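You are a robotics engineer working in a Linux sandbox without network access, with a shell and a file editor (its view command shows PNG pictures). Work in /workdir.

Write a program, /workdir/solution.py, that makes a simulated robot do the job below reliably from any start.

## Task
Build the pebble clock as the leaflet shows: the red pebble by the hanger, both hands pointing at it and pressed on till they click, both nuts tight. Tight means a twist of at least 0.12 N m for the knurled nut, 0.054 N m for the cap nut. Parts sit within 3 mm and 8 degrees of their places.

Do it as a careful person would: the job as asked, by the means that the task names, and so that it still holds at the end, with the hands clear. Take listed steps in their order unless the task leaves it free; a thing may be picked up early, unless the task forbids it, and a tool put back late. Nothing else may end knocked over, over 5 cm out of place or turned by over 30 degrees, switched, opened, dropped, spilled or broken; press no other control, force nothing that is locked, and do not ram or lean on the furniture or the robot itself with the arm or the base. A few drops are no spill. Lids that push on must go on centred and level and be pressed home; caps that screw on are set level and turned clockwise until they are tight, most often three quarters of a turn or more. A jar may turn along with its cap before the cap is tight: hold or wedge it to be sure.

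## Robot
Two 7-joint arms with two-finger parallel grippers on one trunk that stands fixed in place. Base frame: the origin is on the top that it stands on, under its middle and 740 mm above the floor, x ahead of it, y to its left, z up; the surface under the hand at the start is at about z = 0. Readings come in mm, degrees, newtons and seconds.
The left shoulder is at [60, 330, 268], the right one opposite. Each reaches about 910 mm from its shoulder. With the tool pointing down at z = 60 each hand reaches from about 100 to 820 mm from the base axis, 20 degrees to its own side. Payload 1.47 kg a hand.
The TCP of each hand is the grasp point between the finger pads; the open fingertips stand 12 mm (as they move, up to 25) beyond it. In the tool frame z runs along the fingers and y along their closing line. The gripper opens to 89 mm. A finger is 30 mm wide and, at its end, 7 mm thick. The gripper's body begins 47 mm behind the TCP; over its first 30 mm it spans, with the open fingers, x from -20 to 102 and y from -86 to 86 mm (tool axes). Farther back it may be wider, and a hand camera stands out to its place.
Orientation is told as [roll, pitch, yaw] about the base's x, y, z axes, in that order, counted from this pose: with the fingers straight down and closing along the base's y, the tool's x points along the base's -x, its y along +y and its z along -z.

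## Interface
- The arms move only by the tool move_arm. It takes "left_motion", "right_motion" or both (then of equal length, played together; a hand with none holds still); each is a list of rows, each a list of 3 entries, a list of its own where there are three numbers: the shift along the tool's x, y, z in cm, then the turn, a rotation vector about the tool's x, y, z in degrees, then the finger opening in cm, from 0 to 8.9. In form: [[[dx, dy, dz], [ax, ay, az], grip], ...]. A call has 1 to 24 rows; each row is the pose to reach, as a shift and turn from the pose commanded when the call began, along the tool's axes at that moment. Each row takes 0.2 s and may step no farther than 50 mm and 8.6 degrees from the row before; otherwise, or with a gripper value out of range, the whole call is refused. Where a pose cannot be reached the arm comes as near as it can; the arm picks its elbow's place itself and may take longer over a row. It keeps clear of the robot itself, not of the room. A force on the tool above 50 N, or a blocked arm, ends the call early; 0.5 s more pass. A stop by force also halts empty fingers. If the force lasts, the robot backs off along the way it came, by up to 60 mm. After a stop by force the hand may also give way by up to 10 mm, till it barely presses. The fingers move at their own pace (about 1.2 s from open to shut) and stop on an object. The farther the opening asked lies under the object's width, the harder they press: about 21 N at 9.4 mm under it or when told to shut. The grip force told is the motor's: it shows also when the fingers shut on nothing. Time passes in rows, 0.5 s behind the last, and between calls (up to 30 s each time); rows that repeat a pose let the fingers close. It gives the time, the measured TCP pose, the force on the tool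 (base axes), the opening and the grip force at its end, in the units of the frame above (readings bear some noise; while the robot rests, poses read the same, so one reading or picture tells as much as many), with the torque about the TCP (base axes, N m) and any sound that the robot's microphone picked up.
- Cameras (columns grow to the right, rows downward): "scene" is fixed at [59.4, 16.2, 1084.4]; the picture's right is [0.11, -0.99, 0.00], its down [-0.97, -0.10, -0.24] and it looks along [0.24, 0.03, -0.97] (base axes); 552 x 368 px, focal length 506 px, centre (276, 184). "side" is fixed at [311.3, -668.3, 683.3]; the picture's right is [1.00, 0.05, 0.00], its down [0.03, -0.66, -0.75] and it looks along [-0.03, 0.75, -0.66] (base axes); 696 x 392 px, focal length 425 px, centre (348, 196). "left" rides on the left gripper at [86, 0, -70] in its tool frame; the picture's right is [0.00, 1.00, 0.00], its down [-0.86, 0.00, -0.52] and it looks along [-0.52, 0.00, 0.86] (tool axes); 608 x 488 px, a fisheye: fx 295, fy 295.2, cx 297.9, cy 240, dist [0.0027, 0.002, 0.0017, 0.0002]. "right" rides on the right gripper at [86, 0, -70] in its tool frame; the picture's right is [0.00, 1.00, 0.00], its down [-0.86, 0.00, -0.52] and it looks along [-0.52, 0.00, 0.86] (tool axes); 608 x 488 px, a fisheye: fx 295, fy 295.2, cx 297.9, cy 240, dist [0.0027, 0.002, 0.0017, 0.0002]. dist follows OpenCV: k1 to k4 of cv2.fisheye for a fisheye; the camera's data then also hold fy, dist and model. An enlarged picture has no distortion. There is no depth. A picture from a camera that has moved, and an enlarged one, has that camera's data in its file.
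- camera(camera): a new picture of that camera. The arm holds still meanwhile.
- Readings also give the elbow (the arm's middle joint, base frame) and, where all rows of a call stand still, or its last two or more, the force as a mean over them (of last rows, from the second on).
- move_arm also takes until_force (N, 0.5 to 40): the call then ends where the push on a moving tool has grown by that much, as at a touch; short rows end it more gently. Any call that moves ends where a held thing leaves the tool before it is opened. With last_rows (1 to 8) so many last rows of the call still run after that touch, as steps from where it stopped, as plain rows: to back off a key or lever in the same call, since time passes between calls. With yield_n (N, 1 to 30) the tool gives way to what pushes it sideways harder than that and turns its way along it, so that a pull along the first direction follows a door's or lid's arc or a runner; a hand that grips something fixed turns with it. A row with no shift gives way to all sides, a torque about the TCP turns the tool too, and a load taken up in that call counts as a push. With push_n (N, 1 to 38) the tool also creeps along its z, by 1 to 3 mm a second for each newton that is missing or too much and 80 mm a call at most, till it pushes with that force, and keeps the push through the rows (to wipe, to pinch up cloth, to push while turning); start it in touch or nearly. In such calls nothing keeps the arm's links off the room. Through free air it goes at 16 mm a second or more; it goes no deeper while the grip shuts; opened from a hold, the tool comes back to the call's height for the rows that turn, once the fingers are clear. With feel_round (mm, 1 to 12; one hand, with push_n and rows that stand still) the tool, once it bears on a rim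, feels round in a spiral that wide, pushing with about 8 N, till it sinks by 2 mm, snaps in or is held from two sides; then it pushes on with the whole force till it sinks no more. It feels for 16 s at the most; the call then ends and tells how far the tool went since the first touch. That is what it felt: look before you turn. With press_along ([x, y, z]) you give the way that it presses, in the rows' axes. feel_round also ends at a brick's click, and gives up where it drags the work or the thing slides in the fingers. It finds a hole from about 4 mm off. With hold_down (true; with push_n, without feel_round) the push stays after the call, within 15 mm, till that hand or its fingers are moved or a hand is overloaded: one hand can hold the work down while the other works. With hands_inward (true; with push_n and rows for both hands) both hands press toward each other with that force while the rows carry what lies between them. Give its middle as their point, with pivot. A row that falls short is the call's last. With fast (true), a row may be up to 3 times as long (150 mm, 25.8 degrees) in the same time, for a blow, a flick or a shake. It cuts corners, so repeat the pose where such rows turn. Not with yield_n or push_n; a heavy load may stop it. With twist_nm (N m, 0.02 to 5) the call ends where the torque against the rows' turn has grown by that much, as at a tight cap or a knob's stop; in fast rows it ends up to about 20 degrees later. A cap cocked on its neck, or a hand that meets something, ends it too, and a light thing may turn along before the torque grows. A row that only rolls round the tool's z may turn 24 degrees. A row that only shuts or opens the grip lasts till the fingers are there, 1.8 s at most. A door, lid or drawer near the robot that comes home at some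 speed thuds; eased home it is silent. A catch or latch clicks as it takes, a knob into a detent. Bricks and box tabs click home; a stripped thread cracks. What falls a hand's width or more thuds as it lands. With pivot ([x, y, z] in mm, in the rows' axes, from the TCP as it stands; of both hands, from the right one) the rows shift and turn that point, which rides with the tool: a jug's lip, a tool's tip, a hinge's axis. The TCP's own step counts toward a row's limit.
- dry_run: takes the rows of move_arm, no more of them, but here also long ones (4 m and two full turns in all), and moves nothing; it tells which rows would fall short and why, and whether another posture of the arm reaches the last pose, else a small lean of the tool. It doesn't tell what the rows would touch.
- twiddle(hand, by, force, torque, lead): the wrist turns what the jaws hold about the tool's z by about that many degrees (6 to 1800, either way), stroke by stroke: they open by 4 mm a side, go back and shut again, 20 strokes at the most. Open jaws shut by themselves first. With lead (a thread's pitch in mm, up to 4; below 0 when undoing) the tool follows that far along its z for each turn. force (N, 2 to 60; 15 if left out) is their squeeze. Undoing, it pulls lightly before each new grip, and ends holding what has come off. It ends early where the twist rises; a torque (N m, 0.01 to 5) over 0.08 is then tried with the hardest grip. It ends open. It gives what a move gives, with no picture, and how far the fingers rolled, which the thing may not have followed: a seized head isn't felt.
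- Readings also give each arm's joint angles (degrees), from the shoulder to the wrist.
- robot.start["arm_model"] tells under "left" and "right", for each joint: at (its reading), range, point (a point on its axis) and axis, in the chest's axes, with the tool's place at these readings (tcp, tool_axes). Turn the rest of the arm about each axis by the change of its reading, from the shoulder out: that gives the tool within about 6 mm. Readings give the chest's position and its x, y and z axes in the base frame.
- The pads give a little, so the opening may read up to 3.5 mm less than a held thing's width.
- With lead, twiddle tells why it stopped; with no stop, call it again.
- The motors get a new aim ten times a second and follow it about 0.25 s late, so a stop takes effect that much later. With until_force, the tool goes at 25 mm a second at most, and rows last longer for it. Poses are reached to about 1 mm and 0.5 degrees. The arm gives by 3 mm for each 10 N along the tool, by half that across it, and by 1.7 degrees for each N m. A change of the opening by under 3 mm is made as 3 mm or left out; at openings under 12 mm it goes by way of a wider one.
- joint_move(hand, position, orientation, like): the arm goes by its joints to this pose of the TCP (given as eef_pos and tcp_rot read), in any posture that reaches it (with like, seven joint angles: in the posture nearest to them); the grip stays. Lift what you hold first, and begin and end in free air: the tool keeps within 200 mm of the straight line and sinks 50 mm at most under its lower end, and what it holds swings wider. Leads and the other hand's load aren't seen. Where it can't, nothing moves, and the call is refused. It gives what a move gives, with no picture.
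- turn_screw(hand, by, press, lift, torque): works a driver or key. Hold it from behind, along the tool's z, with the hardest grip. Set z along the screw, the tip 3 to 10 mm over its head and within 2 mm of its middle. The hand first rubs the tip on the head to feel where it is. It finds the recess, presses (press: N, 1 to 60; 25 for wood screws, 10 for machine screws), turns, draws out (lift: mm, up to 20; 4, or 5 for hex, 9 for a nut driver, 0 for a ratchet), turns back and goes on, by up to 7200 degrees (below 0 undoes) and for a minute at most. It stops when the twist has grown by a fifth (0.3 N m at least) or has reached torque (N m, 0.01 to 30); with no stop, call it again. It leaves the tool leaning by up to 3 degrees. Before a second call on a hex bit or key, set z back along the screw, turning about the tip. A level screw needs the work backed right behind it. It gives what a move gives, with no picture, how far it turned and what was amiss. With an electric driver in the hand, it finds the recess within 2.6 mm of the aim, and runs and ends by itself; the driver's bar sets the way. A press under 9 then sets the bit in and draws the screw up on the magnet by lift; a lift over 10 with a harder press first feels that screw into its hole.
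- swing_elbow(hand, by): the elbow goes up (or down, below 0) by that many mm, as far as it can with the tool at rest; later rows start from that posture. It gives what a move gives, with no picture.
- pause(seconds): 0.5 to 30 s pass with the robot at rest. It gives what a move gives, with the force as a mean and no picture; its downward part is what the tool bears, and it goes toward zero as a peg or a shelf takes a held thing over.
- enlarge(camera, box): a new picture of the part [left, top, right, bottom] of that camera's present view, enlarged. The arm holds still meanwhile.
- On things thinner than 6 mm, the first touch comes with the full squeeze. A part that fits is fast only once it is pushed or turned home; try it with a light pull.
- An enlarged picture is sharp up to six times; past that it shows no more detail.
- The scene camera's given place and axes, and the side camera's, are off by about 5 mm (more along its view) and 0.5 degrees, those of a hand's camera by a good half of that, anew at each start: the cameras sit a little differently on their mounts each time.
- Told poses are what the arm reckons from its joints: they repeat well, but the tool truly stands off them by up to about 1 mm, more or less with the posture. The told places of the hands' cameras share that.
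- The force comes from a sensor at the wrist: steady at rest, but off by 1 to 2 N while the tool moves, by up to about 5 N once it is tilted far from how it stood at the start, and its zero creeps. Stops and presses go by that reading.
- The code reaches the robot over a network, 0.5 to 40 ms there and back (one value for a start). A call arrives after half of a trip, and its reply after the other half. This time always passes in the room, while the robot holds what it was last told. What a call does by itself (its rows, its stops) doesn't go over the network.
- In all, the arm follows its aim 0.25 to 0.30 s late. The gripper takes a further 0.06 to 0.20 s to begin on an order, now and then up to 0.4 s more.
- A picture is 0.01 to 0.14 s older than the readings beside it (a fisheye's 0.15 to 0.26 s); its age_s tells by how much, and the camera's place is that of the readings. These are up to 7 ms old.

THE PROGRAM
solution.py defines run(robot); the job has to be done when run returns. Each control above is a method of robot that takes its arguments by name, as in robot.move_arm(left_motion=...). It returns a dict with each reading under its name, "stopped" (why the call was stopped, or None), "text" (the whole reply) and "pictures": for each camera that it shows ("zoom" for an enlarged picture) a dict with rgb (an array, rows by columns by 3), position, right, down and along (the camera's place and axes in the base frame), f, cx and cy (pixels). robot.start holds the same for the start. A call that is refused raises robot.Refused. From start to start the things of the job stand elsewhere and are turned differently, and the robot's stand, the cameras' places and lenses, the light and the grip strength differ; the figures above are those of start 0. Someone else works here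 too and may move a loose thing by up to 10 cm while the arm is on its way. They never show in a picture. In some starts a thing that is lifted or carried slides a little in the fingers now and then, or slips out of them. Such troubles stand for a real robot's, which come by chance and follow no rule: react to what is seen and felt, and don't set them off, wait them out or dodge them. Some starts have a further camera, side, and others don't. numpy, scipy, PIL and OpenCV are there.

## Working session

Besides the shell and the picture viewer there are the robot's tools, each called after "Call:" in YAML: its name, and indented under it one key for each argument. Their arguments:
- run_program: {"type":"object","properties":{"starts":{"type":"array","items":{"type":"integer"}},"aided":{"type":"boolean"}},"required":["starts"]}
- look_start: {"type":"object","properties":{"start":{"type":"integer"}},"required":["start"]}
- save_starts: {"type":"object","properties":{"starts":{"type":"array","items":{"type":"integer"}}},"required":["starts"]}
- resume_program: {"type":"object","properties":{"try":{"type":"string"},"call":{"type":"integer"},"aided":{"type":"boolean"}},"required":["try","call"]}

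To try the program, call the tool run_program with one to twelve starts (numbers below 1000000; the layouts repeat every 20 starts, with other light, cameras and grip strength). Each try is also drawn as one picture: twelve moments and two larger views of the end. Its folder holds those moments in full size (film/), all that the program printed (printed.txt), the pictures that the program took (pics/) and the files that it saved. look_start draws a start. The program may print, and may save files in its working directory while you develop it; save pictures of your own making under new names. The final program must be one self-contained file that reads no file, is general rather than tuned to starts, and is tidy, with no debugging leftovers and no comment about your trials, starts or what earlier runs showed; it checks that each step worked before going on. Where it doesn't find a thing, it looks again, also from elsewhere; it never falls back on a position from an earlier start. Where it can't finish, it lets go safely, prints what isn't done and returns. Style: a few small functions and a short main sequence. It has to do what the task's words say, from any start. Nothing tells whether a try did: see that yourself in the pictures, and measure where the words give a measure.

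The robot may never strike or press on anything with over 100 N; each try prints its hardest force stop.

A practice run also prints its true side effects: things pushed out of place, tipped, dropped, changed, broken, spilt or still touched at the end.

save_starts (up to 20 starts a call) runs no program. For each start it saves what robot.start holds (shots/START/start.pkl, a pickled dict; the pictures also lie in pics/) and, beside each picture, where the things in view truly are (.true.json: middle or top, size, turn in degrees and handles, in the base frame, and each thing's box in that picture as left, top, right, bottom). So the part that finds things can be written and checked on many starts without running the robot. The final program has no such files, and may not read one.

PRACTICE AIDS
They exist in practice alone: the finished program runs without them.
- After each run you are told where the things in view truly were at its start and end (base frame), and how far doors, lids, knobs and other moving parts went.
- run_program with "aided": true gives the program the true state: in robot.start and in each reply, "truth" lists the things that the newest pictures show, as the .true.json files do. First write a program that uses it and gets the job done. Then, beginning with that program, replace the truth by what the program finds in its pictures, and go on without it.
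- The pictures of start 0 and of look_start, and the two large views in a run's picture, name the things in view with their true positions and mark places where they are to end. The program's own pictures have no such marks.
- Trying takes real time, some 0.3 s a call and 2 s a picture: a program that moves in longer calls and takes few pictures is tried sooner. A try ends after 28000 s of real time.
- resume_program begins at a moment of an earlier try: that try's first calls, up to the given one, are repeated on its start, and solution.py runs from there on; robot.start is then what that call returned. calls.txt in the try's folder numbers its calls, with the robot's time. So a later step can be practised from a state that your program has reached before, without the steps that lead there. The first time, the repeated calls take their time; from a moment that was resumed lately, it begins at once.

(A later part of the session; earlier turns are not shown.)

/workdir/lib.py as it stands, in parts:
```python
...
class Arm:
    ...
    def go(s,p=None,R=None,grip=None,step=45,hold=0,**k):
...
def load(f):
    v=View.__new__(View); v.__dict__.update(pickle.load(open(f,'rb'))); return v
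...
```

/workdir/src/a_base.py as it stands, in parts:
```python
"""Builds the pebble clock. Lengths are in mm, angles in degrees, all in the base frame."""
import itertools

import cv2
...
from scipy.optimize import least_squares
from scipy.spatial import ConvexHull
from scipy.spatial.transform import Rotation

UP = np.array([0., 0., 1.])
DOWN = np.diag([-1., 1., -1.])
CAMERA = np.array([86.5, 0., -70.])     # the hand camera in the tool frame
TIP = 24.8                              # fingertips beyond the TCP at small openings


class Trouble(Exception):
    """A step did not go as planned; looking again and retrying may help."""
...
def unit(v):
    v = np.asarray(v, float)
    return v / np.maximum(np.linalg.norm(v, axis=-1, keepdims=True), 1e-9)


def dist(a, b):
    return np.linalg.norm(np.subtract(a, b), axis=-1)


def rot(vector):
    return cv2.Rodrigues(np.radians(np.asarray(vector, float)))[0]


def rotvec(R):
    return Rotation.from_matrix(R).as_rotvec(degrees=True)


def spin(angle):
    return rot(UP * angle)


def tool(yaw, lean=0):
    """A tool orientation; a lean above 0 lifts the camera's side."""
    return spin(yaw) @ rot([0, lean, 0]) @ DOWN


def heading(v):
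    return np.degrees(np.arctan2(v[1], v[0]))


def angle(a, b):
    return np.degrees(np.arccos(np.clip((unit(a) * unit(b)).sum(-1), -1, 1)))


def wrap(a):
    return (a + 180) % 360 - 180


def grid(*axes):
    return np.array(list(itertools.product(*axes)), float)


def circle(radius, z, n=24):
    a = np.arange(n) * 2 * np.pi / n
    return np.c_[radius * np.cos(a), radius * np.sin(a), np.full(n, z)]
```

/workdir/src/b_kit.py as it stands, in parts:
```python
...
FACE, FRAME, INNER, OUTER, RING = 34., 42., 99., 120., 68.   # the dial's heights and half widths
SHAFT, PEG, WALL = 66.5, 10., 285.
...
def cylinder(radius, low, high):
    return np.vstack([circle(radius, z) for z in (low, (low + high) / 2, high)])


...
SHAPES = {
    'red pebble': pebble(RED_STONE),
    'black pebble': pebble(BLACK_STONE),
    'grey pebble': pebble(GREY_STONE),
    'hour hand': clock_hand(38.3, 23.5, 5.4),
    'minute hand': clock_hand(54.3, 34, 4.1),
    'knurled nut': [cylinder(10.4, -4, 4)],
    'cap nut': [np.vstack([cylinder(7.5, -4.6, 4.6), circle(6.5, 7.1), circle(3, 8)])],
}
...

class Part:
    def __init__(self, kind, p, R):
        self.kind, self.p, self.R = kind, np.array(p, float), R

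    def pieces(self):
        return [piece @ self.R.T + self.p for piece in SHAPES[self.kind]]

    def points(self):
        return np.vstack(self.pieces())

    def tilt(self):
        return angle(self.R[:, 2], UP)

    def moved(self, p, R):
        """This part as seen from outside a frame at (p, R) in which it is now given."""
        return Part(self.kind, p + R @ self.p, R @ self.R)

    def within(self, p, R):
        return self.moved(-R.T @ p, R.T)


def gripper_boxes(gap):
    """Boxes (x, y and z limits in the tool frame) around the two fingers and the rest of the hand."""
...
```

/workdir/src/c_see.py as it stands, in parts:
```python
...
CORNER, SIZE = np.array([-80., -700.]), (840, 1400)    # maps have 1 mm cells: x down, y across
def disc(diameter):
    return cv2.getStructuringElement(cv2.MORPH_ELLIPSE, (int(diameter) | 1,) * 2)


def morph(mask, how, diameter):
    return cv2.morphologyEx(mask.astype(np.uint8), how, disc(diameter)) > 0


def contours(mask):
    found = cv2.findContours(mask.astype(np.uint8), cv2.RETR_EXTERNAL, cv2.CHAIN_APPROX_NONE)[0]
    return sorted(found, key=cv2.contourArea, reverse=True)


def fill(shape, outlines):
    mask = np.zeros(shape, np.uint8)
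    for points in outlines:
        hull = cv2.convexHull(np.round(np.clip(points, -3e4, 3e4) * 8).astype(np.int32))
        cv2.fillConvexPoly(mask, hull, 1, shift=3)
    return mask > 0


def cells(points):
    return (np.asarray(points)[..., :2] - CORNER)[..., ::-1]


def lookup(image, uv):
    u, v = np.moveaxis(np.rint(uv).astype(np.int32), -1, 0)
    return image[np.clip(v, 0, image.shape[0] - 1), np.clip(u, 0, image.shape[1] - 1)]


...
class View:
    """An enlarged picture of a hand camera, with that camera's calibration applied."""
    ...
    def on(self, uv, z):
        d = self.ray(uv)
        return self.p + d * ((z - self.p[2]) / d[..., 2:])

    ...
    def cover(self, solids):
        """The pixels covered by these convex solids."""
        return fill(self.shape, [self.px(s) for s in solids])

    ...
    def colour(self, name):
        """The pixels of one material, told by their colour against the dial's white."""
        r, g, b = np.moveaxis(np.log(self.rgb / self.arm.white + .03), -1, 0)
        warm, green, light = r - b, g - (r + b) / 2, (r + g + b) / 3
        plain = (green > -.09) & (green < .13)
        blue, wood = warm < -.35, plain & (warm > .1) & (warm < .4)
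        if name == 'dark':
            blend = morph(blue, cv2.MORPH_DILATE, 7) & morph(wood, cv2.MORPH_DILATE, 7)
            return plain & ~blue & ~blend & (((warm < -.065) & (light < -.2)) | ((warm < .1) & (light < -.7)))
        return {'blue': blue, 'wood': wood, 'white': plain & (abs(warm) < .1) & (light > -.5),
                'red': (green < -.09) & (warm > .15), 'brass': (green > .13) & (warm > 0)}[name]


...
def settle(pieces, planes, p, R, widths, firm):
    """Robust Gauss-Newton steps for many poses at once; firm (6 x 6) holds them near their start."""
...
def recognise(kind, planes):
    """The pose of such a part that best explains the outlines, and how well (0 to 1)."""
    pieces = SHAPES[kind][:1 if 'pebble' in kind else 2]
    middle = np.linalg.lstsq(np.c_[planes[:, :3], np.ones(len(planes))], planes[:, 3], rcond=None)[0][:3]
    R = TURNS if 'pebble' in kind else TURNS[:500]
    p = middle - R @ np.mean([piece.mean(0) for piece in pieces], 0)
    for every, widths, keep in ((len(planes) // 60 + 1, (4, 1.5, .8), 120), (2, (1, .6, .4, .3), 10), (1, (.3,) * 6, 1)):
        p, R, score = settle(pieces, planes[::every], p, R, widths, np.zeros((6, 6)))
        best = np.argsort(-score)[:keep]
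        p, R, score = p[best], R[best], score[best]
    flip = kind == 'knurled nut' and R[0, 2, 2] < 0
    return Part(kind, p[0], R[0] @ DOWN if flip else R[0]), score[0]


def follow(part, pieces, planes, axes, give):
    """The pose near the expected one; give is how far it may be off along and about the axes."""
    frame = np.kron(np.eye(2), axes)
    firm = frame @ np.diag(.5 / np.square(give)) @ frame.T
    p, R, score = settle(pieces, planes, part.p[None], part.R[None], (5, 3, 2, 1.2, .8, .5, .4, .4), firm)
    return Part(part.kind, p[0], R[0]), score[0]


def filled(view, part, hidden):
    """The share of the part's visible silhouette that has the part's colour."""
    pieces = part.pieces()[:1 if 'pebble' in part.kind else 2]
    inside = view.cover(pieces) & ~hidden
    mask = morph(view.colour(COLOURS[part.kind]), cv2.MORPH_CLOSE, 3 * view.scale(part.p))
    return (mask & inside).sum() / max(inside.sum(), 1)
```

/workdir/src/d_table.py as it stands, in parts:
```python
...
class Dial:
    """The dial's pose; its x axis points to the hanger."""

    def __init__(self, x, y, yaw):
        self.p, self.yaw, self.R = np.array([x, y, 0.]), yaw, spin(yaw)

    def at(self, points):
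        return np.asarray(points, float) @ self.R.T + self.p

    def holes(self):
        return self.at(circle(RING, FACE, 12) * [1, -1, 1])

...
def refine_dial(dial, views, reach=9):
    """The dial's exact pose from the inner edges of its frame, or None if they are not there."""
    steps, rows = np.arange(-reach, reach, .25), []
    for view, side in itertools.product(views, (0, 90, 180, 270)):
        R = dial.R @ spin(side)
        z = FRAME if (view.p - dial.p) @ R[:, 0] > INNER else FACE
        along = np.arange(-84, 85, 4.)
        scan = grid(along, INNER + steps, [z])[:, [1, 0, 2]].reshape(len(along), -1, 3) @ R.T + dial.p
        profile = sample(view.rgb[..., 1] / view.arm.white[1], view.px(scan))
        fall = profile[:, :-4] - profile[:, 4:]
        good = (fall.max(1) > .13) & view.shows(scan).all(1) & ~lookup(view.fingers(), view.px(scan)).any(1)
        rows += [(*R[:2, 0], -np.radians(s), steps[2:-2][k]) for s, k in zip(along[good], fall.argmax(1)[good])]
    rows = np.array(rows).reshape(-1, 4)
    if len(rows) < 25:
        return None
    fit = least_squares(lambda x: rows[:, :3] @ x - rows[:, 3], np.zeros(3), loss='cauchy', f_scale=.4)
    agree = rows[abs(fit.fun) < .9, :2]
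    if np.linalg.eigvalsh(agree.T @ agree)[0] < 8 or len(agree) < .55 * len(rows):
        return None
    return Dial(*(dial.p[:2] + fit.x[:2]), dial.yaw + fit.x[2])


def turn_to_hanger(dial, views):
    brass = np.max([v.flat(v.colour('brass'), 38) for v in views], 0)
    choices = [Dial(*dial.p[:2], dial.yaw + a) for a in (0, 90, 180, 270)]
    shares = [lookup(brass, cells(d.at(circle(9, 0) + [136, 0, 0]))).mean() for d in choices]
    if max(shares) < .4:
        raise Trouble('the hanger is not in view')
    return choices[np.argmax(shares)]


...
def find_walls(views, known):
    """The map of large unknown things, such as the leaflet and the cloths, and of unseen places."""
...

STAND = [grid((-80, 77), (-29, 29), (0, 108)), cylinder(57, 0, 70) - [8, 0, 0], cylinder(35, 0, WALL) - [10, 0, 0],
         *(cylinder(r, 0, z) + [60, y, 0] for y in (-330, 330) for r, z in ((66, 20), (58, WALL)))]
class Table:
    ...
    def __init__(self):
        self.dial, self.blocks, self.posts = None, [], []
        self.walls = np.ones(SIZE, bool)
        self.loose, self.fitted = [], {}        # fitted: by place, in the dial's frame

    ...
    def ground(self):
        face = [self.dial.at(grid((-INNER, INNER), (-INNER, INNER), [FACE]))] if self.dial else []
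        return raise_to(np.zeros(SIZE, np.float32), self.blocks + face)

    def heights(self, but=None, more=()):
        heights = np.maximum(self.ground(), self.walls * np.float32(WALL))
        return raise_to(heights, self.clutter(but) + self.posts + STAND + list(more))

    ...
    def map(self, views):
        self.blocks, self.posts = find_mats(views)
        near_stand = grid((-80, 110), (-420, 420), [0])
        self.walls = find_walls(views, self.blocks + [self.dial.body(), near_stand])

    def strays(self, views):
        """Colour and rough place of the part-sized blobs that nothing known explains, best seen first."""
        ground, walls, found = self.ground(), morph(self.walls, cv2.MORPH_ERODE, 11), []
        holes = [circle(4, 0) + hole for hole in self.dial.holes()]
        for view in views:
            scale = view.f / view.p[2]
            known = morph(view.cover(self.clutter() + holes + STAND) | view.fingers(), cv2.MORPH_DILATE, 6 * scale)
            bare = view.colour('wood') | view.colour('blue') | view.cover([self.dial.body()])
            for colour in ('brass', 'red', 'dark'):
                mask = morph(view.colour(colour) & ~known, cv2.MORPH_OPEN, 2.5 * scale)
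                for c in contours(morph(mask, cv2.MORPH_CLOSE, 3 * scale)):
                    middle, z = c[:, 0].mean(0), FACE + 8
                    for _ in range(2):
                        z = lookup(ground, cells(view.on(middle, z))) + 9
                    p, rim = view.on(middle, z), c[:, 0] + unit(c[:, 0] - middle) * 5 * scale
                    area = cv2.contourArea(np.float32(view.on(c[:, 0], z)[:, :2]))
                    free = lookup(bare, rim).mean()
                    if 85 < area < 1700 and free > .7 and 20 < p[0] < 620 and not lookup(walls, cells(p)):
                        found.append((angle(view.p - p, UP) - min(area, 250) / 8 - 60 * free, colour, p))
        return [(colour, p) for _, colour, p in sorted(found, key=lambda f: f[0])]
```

```bash
cd /workdir && python3 - <<'EOF'
s=open('src/a_base.py').read()
s=s.replace("import itertools\n","import functools\nimport heapq\nimport itertools\nfrom types import SimpleNamespace\n").replace("from scipy.spatial import ConvexHull\n","")
s=s.replace("TIP = 24.8                              # fingertips beyond the TCP at small openings\n","TIP = 24.8                              # fingertips beyond the TCP at small openings\nOPEN = 89.\nFLOOR = 72.                             # the hands and their loads travel above this height\n")
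s=s.replace('''def heading(v):''','''def upright(R):
    """The nearest orientation with its z axis straight up."""
    return rot(unit(np.cross(R[:, 2], UP) + [1e-7, 0, 0]) * angle(R[:, 2], UP)) @ R


def heading(v):''')
s+='''

def cheapest(options, *stages):
    """Best-first search over (cost, option) pairs; each stage refines an option at added cost."""
    order, heap = itertools.count(), []

    def push(base, stage, pairs):
        for cost, option in pairs:
            if np.isfinite(cost):
                heapq.heappush(heap, (base + cost, next(order), stage, option))

    push(0, 0, options)
    while heap:
        cost, _, stage, option = heapq.heappop(heap)
        if stage == len(stages):
            return cost, option
        push(cost, stage + 1, stages[stage](*option))
    return np.inf, None
'''
open('src/a_base.py','w').write(s)

s=open('src/b_kit.py').read()
s=s.replace("[cylinder(10.4, -4, 4)]","[cylinder(9.9, -4.1, 4.1)]").replace("cylinder(7.5, -4.6, 4.6), circle(6.5, 7.1), circle(3, 8)","cylinder(6.8, -4.6, 4.6), circle(6.2, 6.3), circle(3, 7.6)")
old=s[s.index("SEATS = "):s.index("class Part:")]
s=s.replace(old,'''
# How parts of a kind go on. seat: height of the part's origin when it is home; entry: how far above
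# that it first meets its hole or the shaft; home: how far above that it slides freely; reach: how
# far below the origin the fingers may go; slack: how far above its seat it may be let go.
PEBBLE = SimpleNamespace(seat=43., entry=10., home=6., reach=7.3, slack=5.)
FITS = {
    'knurled nut': SimpleNamespace(seat=38., entry=32.5, home=10., reach=2., slack=0, pitch=1.25, torque=.2),
    'red pebble': PEBBLE, 'black pebble': PEBBLE, 'grey pebble': PEBBLE,
    'hour hand': SimpleNamespace(seat=47.5, entry=23.5, home=3.5, reach=3.3, slack=0),
    'minute hand': SimpleNamespace(seat=57.3, entry=13.7, home=3.5, reach=3.3, slack=0),
    'cap nut': SimpleNamespace(seat=66.5, entry=4.7, home=6., reach=1.6, slack=0, pitch=.7, torque=.09),
}
MARKS = ['red pebble'] + ['grey pebble' if hour % 3 else 'black pebble' for hour in range(1, 12)]
HOLES = circle(RING, 0, 12) * [1, -1, 1]

# The leaflet's steps, each a list of seats: a kind of part and its place in the dial's frame.
STEPS = [[('knurled nut', 0., 0.)], [(kind, x, y) for kind, (x, y, _) in zip(MARKS, HOLES)],
         [('hour hand', 0., 0.)], [('minute hand', 0., 0.)], [('cap nut', 0., 0.)]]


''')
s=s.replace('''    def points(self):''','''    def visible(self):
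        """Its pieces that have its colour, in its own frame."""
        return SHAPES[self.kind][:1 if 'pebble' in self.kind else 2]

    def points(self):''')
s+='''

def surface(box, step):
    points = grid(*(np.linspace(a, b, int(abs(b - a) / step) + 2) for a, b in box))
    return points[(points[..., None] == np.array(box)).any((1, 2))]


@functools.cache
def gripper_points(shut, opened):
    """Points on the fingers as they move between two openings, and on the rest of the hand."""
    boxes = gripper_boxes(opened)
    fingers = np.vstack([surface(box, 5) for box in boxes[:4] + gripper_boxes(shut)[0:4:2]])
    return fingers[fingers[:, 2] > -8].astype(np.float32), np.vstack([surface(box, 16) for box in boxes[4:]]).astype(np.float32)
'''
open('src/b_kit.py','w').write(s)

s=open('src/c_see.py').read()
s=s.replace("return plain & ~blue & ~blend & (((warm < -.065) & (light < -.2)) | ((warm < .1) & (light < -.7)))","grey = plain & ~blue & ~blend & (((warm < -.065) & (light < -.2)) | ((warm < .1) & (light < -.7)))\n            return grey | (plain & (warm < .1) & (light < -1.65))")
s=s.replace("'wood': wood, 'white': plain & (abs(warm) < .1) & (light > -.5),\n","'wood': wood,\n")
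s=s.replace("pieces = SHAPES[kind][:1 if 'pebble' in kind else 2]\n    middle","pieces = Part(kind, UP, DOWN).visible()\n    middle")
s=s.replace("def follow(part, pieces, planes, axes, give):","def follow(part, planes, axes, give):").replace("settle(pieces, planes, part.p[None]","settle(part.visible(), planes, part.p[None]")
s=s.replace("""    pieces = part.pieces()[:1 if 'pebble' in part.kind else 2]
    inside = view.cover(pieces) & ~hidden""","""    inside = view.cover([piece @ part.R.T + part.p for piece in part.visible()]) & ~hidden""")
open('src/c_see.py','w').write(s)

s=open('src/d_table.py').read()
s=s.replace('''    def __init__(self, x, y, yaw):
        self.p, self.yaw, self.R = np.array([x, y, 0.]), yaw, spin(yaw)''','''    def __init__(self, x, y, yaw, z=0.):
        self.p, self.yaw, self.R = np.array([x, y, z]), yaw, spin(yaw)''')
s=s.replace("return self.at(circle(RING, FACE, 12) * [1, -1, 1])","return self.at(HOLES + UP * FACE)\n\n    def seat(self, kind, x, y):\n        return self.at([x, y, FITS[kind].seat])")
old=s[s.index("        rows += [(*R[:2, 0]"):s.index("def turn_to_hanger")]
s=s.replace(old,'''        rays = (scan[:, 0] - view.p) @ R
        rows += [(*R[:2, 0], -np.radians(s), -ray[0] / ray[2], steps[2:-2][k])
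                 for s, ray, k in zip(along[good], rays[good], fall.argmax(1)[good])]
    rows = np.array(rows).reshape(-1, 5)
    if len(rows) < 25:
        return None
    fit = least_squares(lambda x: np.r_[rows[:, :4] @ x - rows[:, 4], x[3] + dial.p[2]], np.zeros(4),
                        loss='cauchy', f_scale=.4)
    agree = rows[abs(fit.fun[:-1]) < .9, :2]
    if np.linalg.eigvalsh(agree.T @ agree)[0] < 8 or len(agree) < .55 * len(rows):
        return None
    return Dial(*(dial.p[:2] + fit.x[:2]), dial.yaw + fit.x[2], dial.p[2] + fit.x[3])


''')
s=s.replace("cylinder(35, 0, WALL) - [10, 0, 0]","cylinder(35, 0, 900) - [10, 0, 0]")
s=s.replace("        heights = np.maximum(self.ground(), self.walls * np.float32(WALL))\n","        heights = np.maximum(self.ground(), self.wall_heights)\n")
s=s.replace("        self.walls = np.ones(SIZE, bool)\n","        self.wall_heights = np.full(SIZE, WALL, np.float32)\n")
s=s.replace("        self.walls = find_walls(views, self.blocks + [self.dial.body(), near_stand])\n","        walls = find_walls(views, self.blocks + [self.dial.body(), near_stand])\n        self.wall_heights = walls * np.minimum(25 + 3.5 * walls.cumsum(0), WALL).astype(np.float32)\n")
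s=s.replace("morph(self.walls, cv2.MORPH_ERODE, 11)","morph(self.wall_heights > 0, cv2.MORPH_ERODE, 11)")
s=s.replace("                    p, rim = view.on(middle, z), c[:, 0] + unit(c[:, 0] - middle) * 5 * scale\n","                    p, rim = view.on(middle, z), contours(morph(fill(view.shape, [c]), cv2.MORPH_DILATE, 10 * scale))[0]\n")
s=s.replace("# fitted: by place, in the dial's frame","# fitted: by seat, in the dial's frame")
open('src/d_table.py','w').write(s)
EOF
cat > src/e_arm.py <<'EOF'


# ---------------------------------------------------------------- the arms

class Space:
    """Tells how closely the hand and its camera's rays pass the things in a height map."""

    def __init__(self, heights):
        self.grown = functools.cache(lambda margin: cv2.dilate(heights, disc(2 * margin + 1)))

    def room(self, points, *margins):
        """How high the points stand over the things, these being widened by each margin."""
        uv = cells(points)
        return [(points[..., 2] - lookup(self.grown(margin), uv)).min(-1) for margin in margins]

    def crowding(self, places, R, hand):
        """A cost for each place of the TCP: nothing with room all round, infinite in touch."""
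        fingers, body = (np.float32(places)[..., None, :] + np.float32(points @ R.T) for points in hand)
        touch, close, near = self.room(fingers, 1, 3, 6)
        body_touch, body_near = self.room(body, 6, 12)
        cost = 14 * (close < 1) + 4 * (near < 1) + 3 * (touch < 1.6) + 10 * (body_near < 10)
        return np.where((touch < 1) | (body_touch < 4), np.inf, cost)

    def obstruction(self, target, way):
        """A cost for what stands before and behind a part that is seen from this direction."""
        steps = np.arange(-16, 200, 4.)
        rays = target + circle(11, 5, 8)[:, None] + steps[:, None] * way
        blocked = rays[..., 2] < lookup(self.grown(1), cells(rays))
        behind = blocked & (steps < 0) & (rays[..., 2] > target[2] - 3)
        return 70 * (blocked & (steps > 8)).any(1).mean() + 15 * behind.any(1).mean()


class Arm:
    def __init__(self, robot, readings, name):
        self.robot, self.readings, self.name = robot, readings, name
        self.mount, self.bias, self.white = np.zeros(6), np.zeros(3), np.full(3, 200.)
        self.opening, self.parked = min(self.gap(), OPEN), False
        self.side, self.lens = (1 if name == 'left' else -1), robot.start['pictures'][name]
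        model, chest = robot.start['arm_model'][name], np.array(robot.start['chest position'])
        self.zero, self.limits = np.array(model['at']), np.array(model['range'])
        self.points, self.axes = model['point'] + chest, unit(model['axis'])
        self.tcp, self.tool_axes = model['tcp'] + chest, np.array(model['tool_axes']).T
        self.shoulder = self.points[0] * [1, 1, 0]

    def call(self, control, **arguments):
        reply = getattr(self.robot, control)(**arguments)
        self.readings.update(reply)
        return reply

    def read(self, key):
        return np.array(self.readings[f'{self.name}_{key}'], float)

    def pose(self):
        return self.read('eef_pos') + self.bias, Rotation.from_euler('xyz', self.read('tcp_rot'), degrees=True).as_matrix() @ DOWN

    def gap(self):
        return float(self.read('finger_gap'))

    def holds(self):
        return self.read('grip_force') > 5 and self.gap() > self.opening + 1.5

    def forward(self, joints):
        """The tool's pose, and the joints' points and axes."""
        R, shift, points, axes = np.eye(3), np.zeros(3), [], []
        for point, axis, turn in zip(self.points, self.axes, joints - self.zero):
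            points.append(R @ point + shift)
            axes.append(R @ axis)
            R = R @ rot(axis * turn)
            shift = points[-1] - R @ point
        return R @ self.tcp + shift, R @ self.tool_axes, np.array(points), np.array(axes)

    def solve(self, p, R):
        """Joint angles that reach the pose with the elbow up, or None."""
        joints = np.array([heading(p - self.shoulder) * self.axes[0, 2], 0, 0, 110, 0, 70, 0])
        _, S, _, axes = self.forward(joints)
        joints[6] = wrap(heading(R[:, 1]) - heading(S[:, 1])) * np.sign(axes[6, 2])
        weights = np.array([1, 1, .05, 1, 1, 1, 1])
        for _ in range(25):
            tcp, S, points, axes = self.forward(joints)
            error = np.r_[p - tcp, cv2.Rodrigues(R @ S.T)[0][:, 0] * 200]
            if np.linalg.norm(error) < .5:
                return joints
            J = np.r_[np.cross(axes, tcp - points).T, axes.T * 200]
            step = np.degrees(weights * (J.T @ np.linalg.solve(J * weights @ J.T + 30 * np.eye(6), error)))
            joints = np.clip(joints + step / max(1, abs(step).max() / 25), *(self.limits + [4, -4]).T)
        return None

    def strain(self, p, R):
        """A cost for a pose: for joints near their ends, a long reach, or passing near the camera pole."""
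        out = (p - self.shoulder) * [1, 1, 0]
        reach = np.linalg.norm(out)
        passing = self.shoulder + out * np.clip(-self.shoulder @ out / reach ** 2, 0, 1)
        joints = self.solve(p, R) if np.linalg.norm(passing) > 100 else None
        if joints is None:
            return np.inf
        over = np.r_[abs(joints[[2, 4, 6]]) - [25, 90, 140], joints[3] - 155, 45 - joints[3], 20 - joints[5]]
        return np.maximum(over, 0).sum() + max(reach - 600, 0) / 6

    def wrist_turn(self, p, R):
        """By how much the tool turns about the vertical on its way to this pose."""
        now, then = self.read('joint angles'), self.solve(p, R)
        if then is None:
            raise Trouble(f'the {self.name} arm cannot reach a pose')
        rough = (then - now) @ self.forward((now + then) / 2)[3][:, 2]
        return rough + wrap(heading(R[:, 1]) - heading(self.pose()[1][:, 1]) - rough)

    def rows(self, rows, **options):
        motion = [[(shift / 10).tolist(), turn.tolist(), self.opening / 10] for shift, turn in rows]
        reply = self.call('move_arm', **{self.name + '_motion': motion}, **options)
        if 'left the tool' in (reply['stopped'] or ''):
            raise Trouble('the part slipped out of the fingers')
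        return reply

    def stay(self, count, **options):
        return self.rows([(np.zeros(3), np.zeros(3))] * count, **options)

    def grip(self, opening):
        self.opening = float(opening)
        self.stay(1)

    def push(self, force, **options):
        """Presses straight down with this force."""
        return self.stay(5, push_n=force, press_along=(-UP @ self.pose()[1]).tolist(), **options)

    def move(self, *poses, rest=0, **options):
        """Goes through the poses along straight lines; tells why it stopped early, if it did."""
        steps, self.parked = [], False
        for (p0, R0), (p1, R1) in zip((self.pose(), *poses), poses):
            turn = rotvec(R0.T @ R1)
            count = int(np.ceil(max(dist(p0, p1) / 45, np.linalg.norm(turn) / 7.8) - .01))
            steps += [(p0 + (p1 - p0) * k / count, R0 @ rot(turn * k / count)) for k in range(1, count + 1)]
        steps = (steps or [poses[-1]]) + [poses[-1]] * rest
        for first in range(0, len(steps), 22):
            p0, R0 = self.pose()
            rows = [((p - p0) @ R0, rotvec(R0.T @ R)) for p, R in steps[first:first + 22]]
            stopped = self.rows(rows, **options)['stopped']
            if stopped:
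                return stopped
        return None

    def align(self, p, R):
        """Goes to a nearby pose as exactly as the arm can."""
        for _ in range(4):
            if self.move((p, R), rest=2):
                raise Trouble('the hand met something')
            now, S = self.pose()
            if dist(now[:2], p[:2]) < .3 and np.linalg.norm(rotvec(S.T @ R)) < .4:
                break

    def travel(self, p, R, space, load=()):
        """Goes to a pose through free air, round or over whatever stands between."""
        (p0, R0), yaw = self.pose(), self.wrist_turn(p, R)
        start, end = p0 - self.shoulder, p - self.shoulder
        swing, tip = heading(end) - heading(start), rotvec(R0.T @ spin(-yaw) @ R)
        shares = np.linspace(0, 1, int(max(dist(p0, p) / 36, np.hypot(yaw, np.linalg.norm(tip)) / 7.5)) + 2)
        turns = np.array([spin(yaw * s) @ R0 @ rot(tip * s) for s in shares])
        arc = np.array([spin(swing * s) @ (start * (1 - s) + spin(-swing) @ end * s) for s in shares]) + self.shoulder
        hand = np.vstack([*gripper_points(*[round(max(self.opening, self.gap()))] * 2), *load]) @ turns.transpose(0, 2, 1)
        paths = []
        for bulge in (0, 60, -60, 120):
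            path = arc + np.sin(np.pi * shares)[:, None] * [bulge, 0, 0]
            points = path[:, None] + hand
            room = np.minimum(space.room(points, 6)[0] - 4, points[..., 2].min(1) - FLOOR)
            safe = np.pad(path[:, 2] - room, 1)
            path[:, 2] = np.max([path[:, 2], safe[:-2], safe[1:-1], safe[2:]], 0)
            paths.append(((path - arc)[:, 2].max() + abs(bulge), path))
        path = min(paths, key=lambda choice: choice[0])[1]
        if path[:, 2].max() > 520:
            raise Trouble('no free way')
        if self.move(*zip(path, turns), (p, R), rest=2) or dist(self.pose()[0], p) > 6:
            raise Trouble(f'the {self.name} arm did not get where it should')

    def above(self, p, R, load=()):
        """The place over a pose from which the fingers go down to it, flat side first."""
        way = unit(UP - R[2, 1] * R[:, 1])
        lowest = p[2] + (np.vstack([*gripper_points(30, 30), *load]) @ R[2]).min()
        return p + way * max(FLOOR + 2 - lowest, 25) / way[2]

    def park(self, space):
        if not self.parked:
            self.travel(np.array([250, 620 * self.side, 300.]), tool(-135 + 45 * self.side), space)
            self.parked = True

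    def look(self, point, radius):
        """An enlarged view of the ball of this radius round a point."""
        p, R = self.pose()
        x, y, z = ((point - p) @ R - CAMERA) @ rot([0, -31, 0]) @ spin(90)
        middle = np.array([self.lens['cx'], self.lens['cy']]) + self.lens['f'] * np.arctan2(np.hypot(x, y), z) * unit([x, y])
        half = min(self.lens['f'] * radius / np.linalg.norm([x, y, z]), 240)
        middle = np.clip(middle, half, np.array(self.lens['rgb'].shape[1::-1]) - half)
        box = [int(edge) for edge in (*(middle - half), *(middle + half))]
        return View(self.call('enlarge', camera=self.name, box=box)['pictures']['zoom'], self)
EOF
python3 - <<'EOF'
import pickle,numpy as np
d=pickle.load(open('/workdir/shots/0/start.pkl','rb')); print(d.keys()); print({k:v for k,v in d['pictures']['left'].items() if k!='rgb'})
import sys; print(sys.version)
EOF
cat e16.py | cut -c1-200
```

```text
dict_keys(['stopped', 'text', 'clock', 'left_eef_pos', 'left_tcp_rot', 'left_ft_force', 'left_moment', 'left_finger_gap', 'left_grip_force', 'left_joint angles', 'left_elbow', 'right_eef_pos', 'right_tcp_rot', 'right_ft_force', 'right_moment', 'right_finger_gap', 'right_grip_force', 'right_joint angles', 'right_elbow', 'chest position', 'chest axes', 'pictures', 'arm_model'])
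{'position': array([277.7, 527. , 436.4]), 'right': array([-1.4e-03,  1.0e+00,  1.0e-04]), 'down': array([0.8555, 0.0011, 0.5179]), 'along': array([ 0.5179,  0.0009, -0.8555]), 'f': 295.0, 'cx': 297.9, 'cy': 240.0, 'fy': 295.2, 'dist': array([0.0027, 0.002 , 0.0017, 0.0002]), 'model': 'fisheye', 'age_s': 0.248}
3.13.15 (main, Aug  5 2026, 12:25:43) [GCC 15.3.0]
def main(robot):
    b=Bot(robot); L,R=b.L,b.R
    T=robot.start['truth']; C,dyaw=dial_truth(T)
    def station(A,x,y,name,z=420):
        best=None
        for yaw in range(-270,30,15):
            M=tool(yaw,15); p=np.array([x,y,z])-M@[86.5,0,-70]
            q=A.ik(p,M)
            if q is None: continue
            c=abs(np.linalg.norm(p[:2]-A.pts[0][:2])-420)/100+(q[6]/120)**2
            if best is None or c<best[0]: best=(c,p,M,yaw,q)
        if best is None: print('none',x,y); return
        try: A.jump(best[1],best[2])
        except robot.Refused as e: print(name,e); return
        A.still(3); print(name,best[3],np.round(best[4]))
        v=A.look([x,y,0],205); keep(name,v)
    L.jump([250,620,300],tool(-90))
    station(R,300,30,'first')
    D=calibrate(R,C)
    for k,(x,y) in enumerate(((170,-120),(430,-120),(430,-370),(250,-400))): station(R,x,y,'r%d'%k)
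    R.jump([250,-620,300],tool(-180))
    DL=calibrate(L,C)
    for k,(x,y) in enumerate(((170,130),(430,130),(430,380),(250,400))): station(L,x,y,'l%d'%k)
    pickle.dump((D,DL,dyaw),open('cal.pkl','wb'))
```

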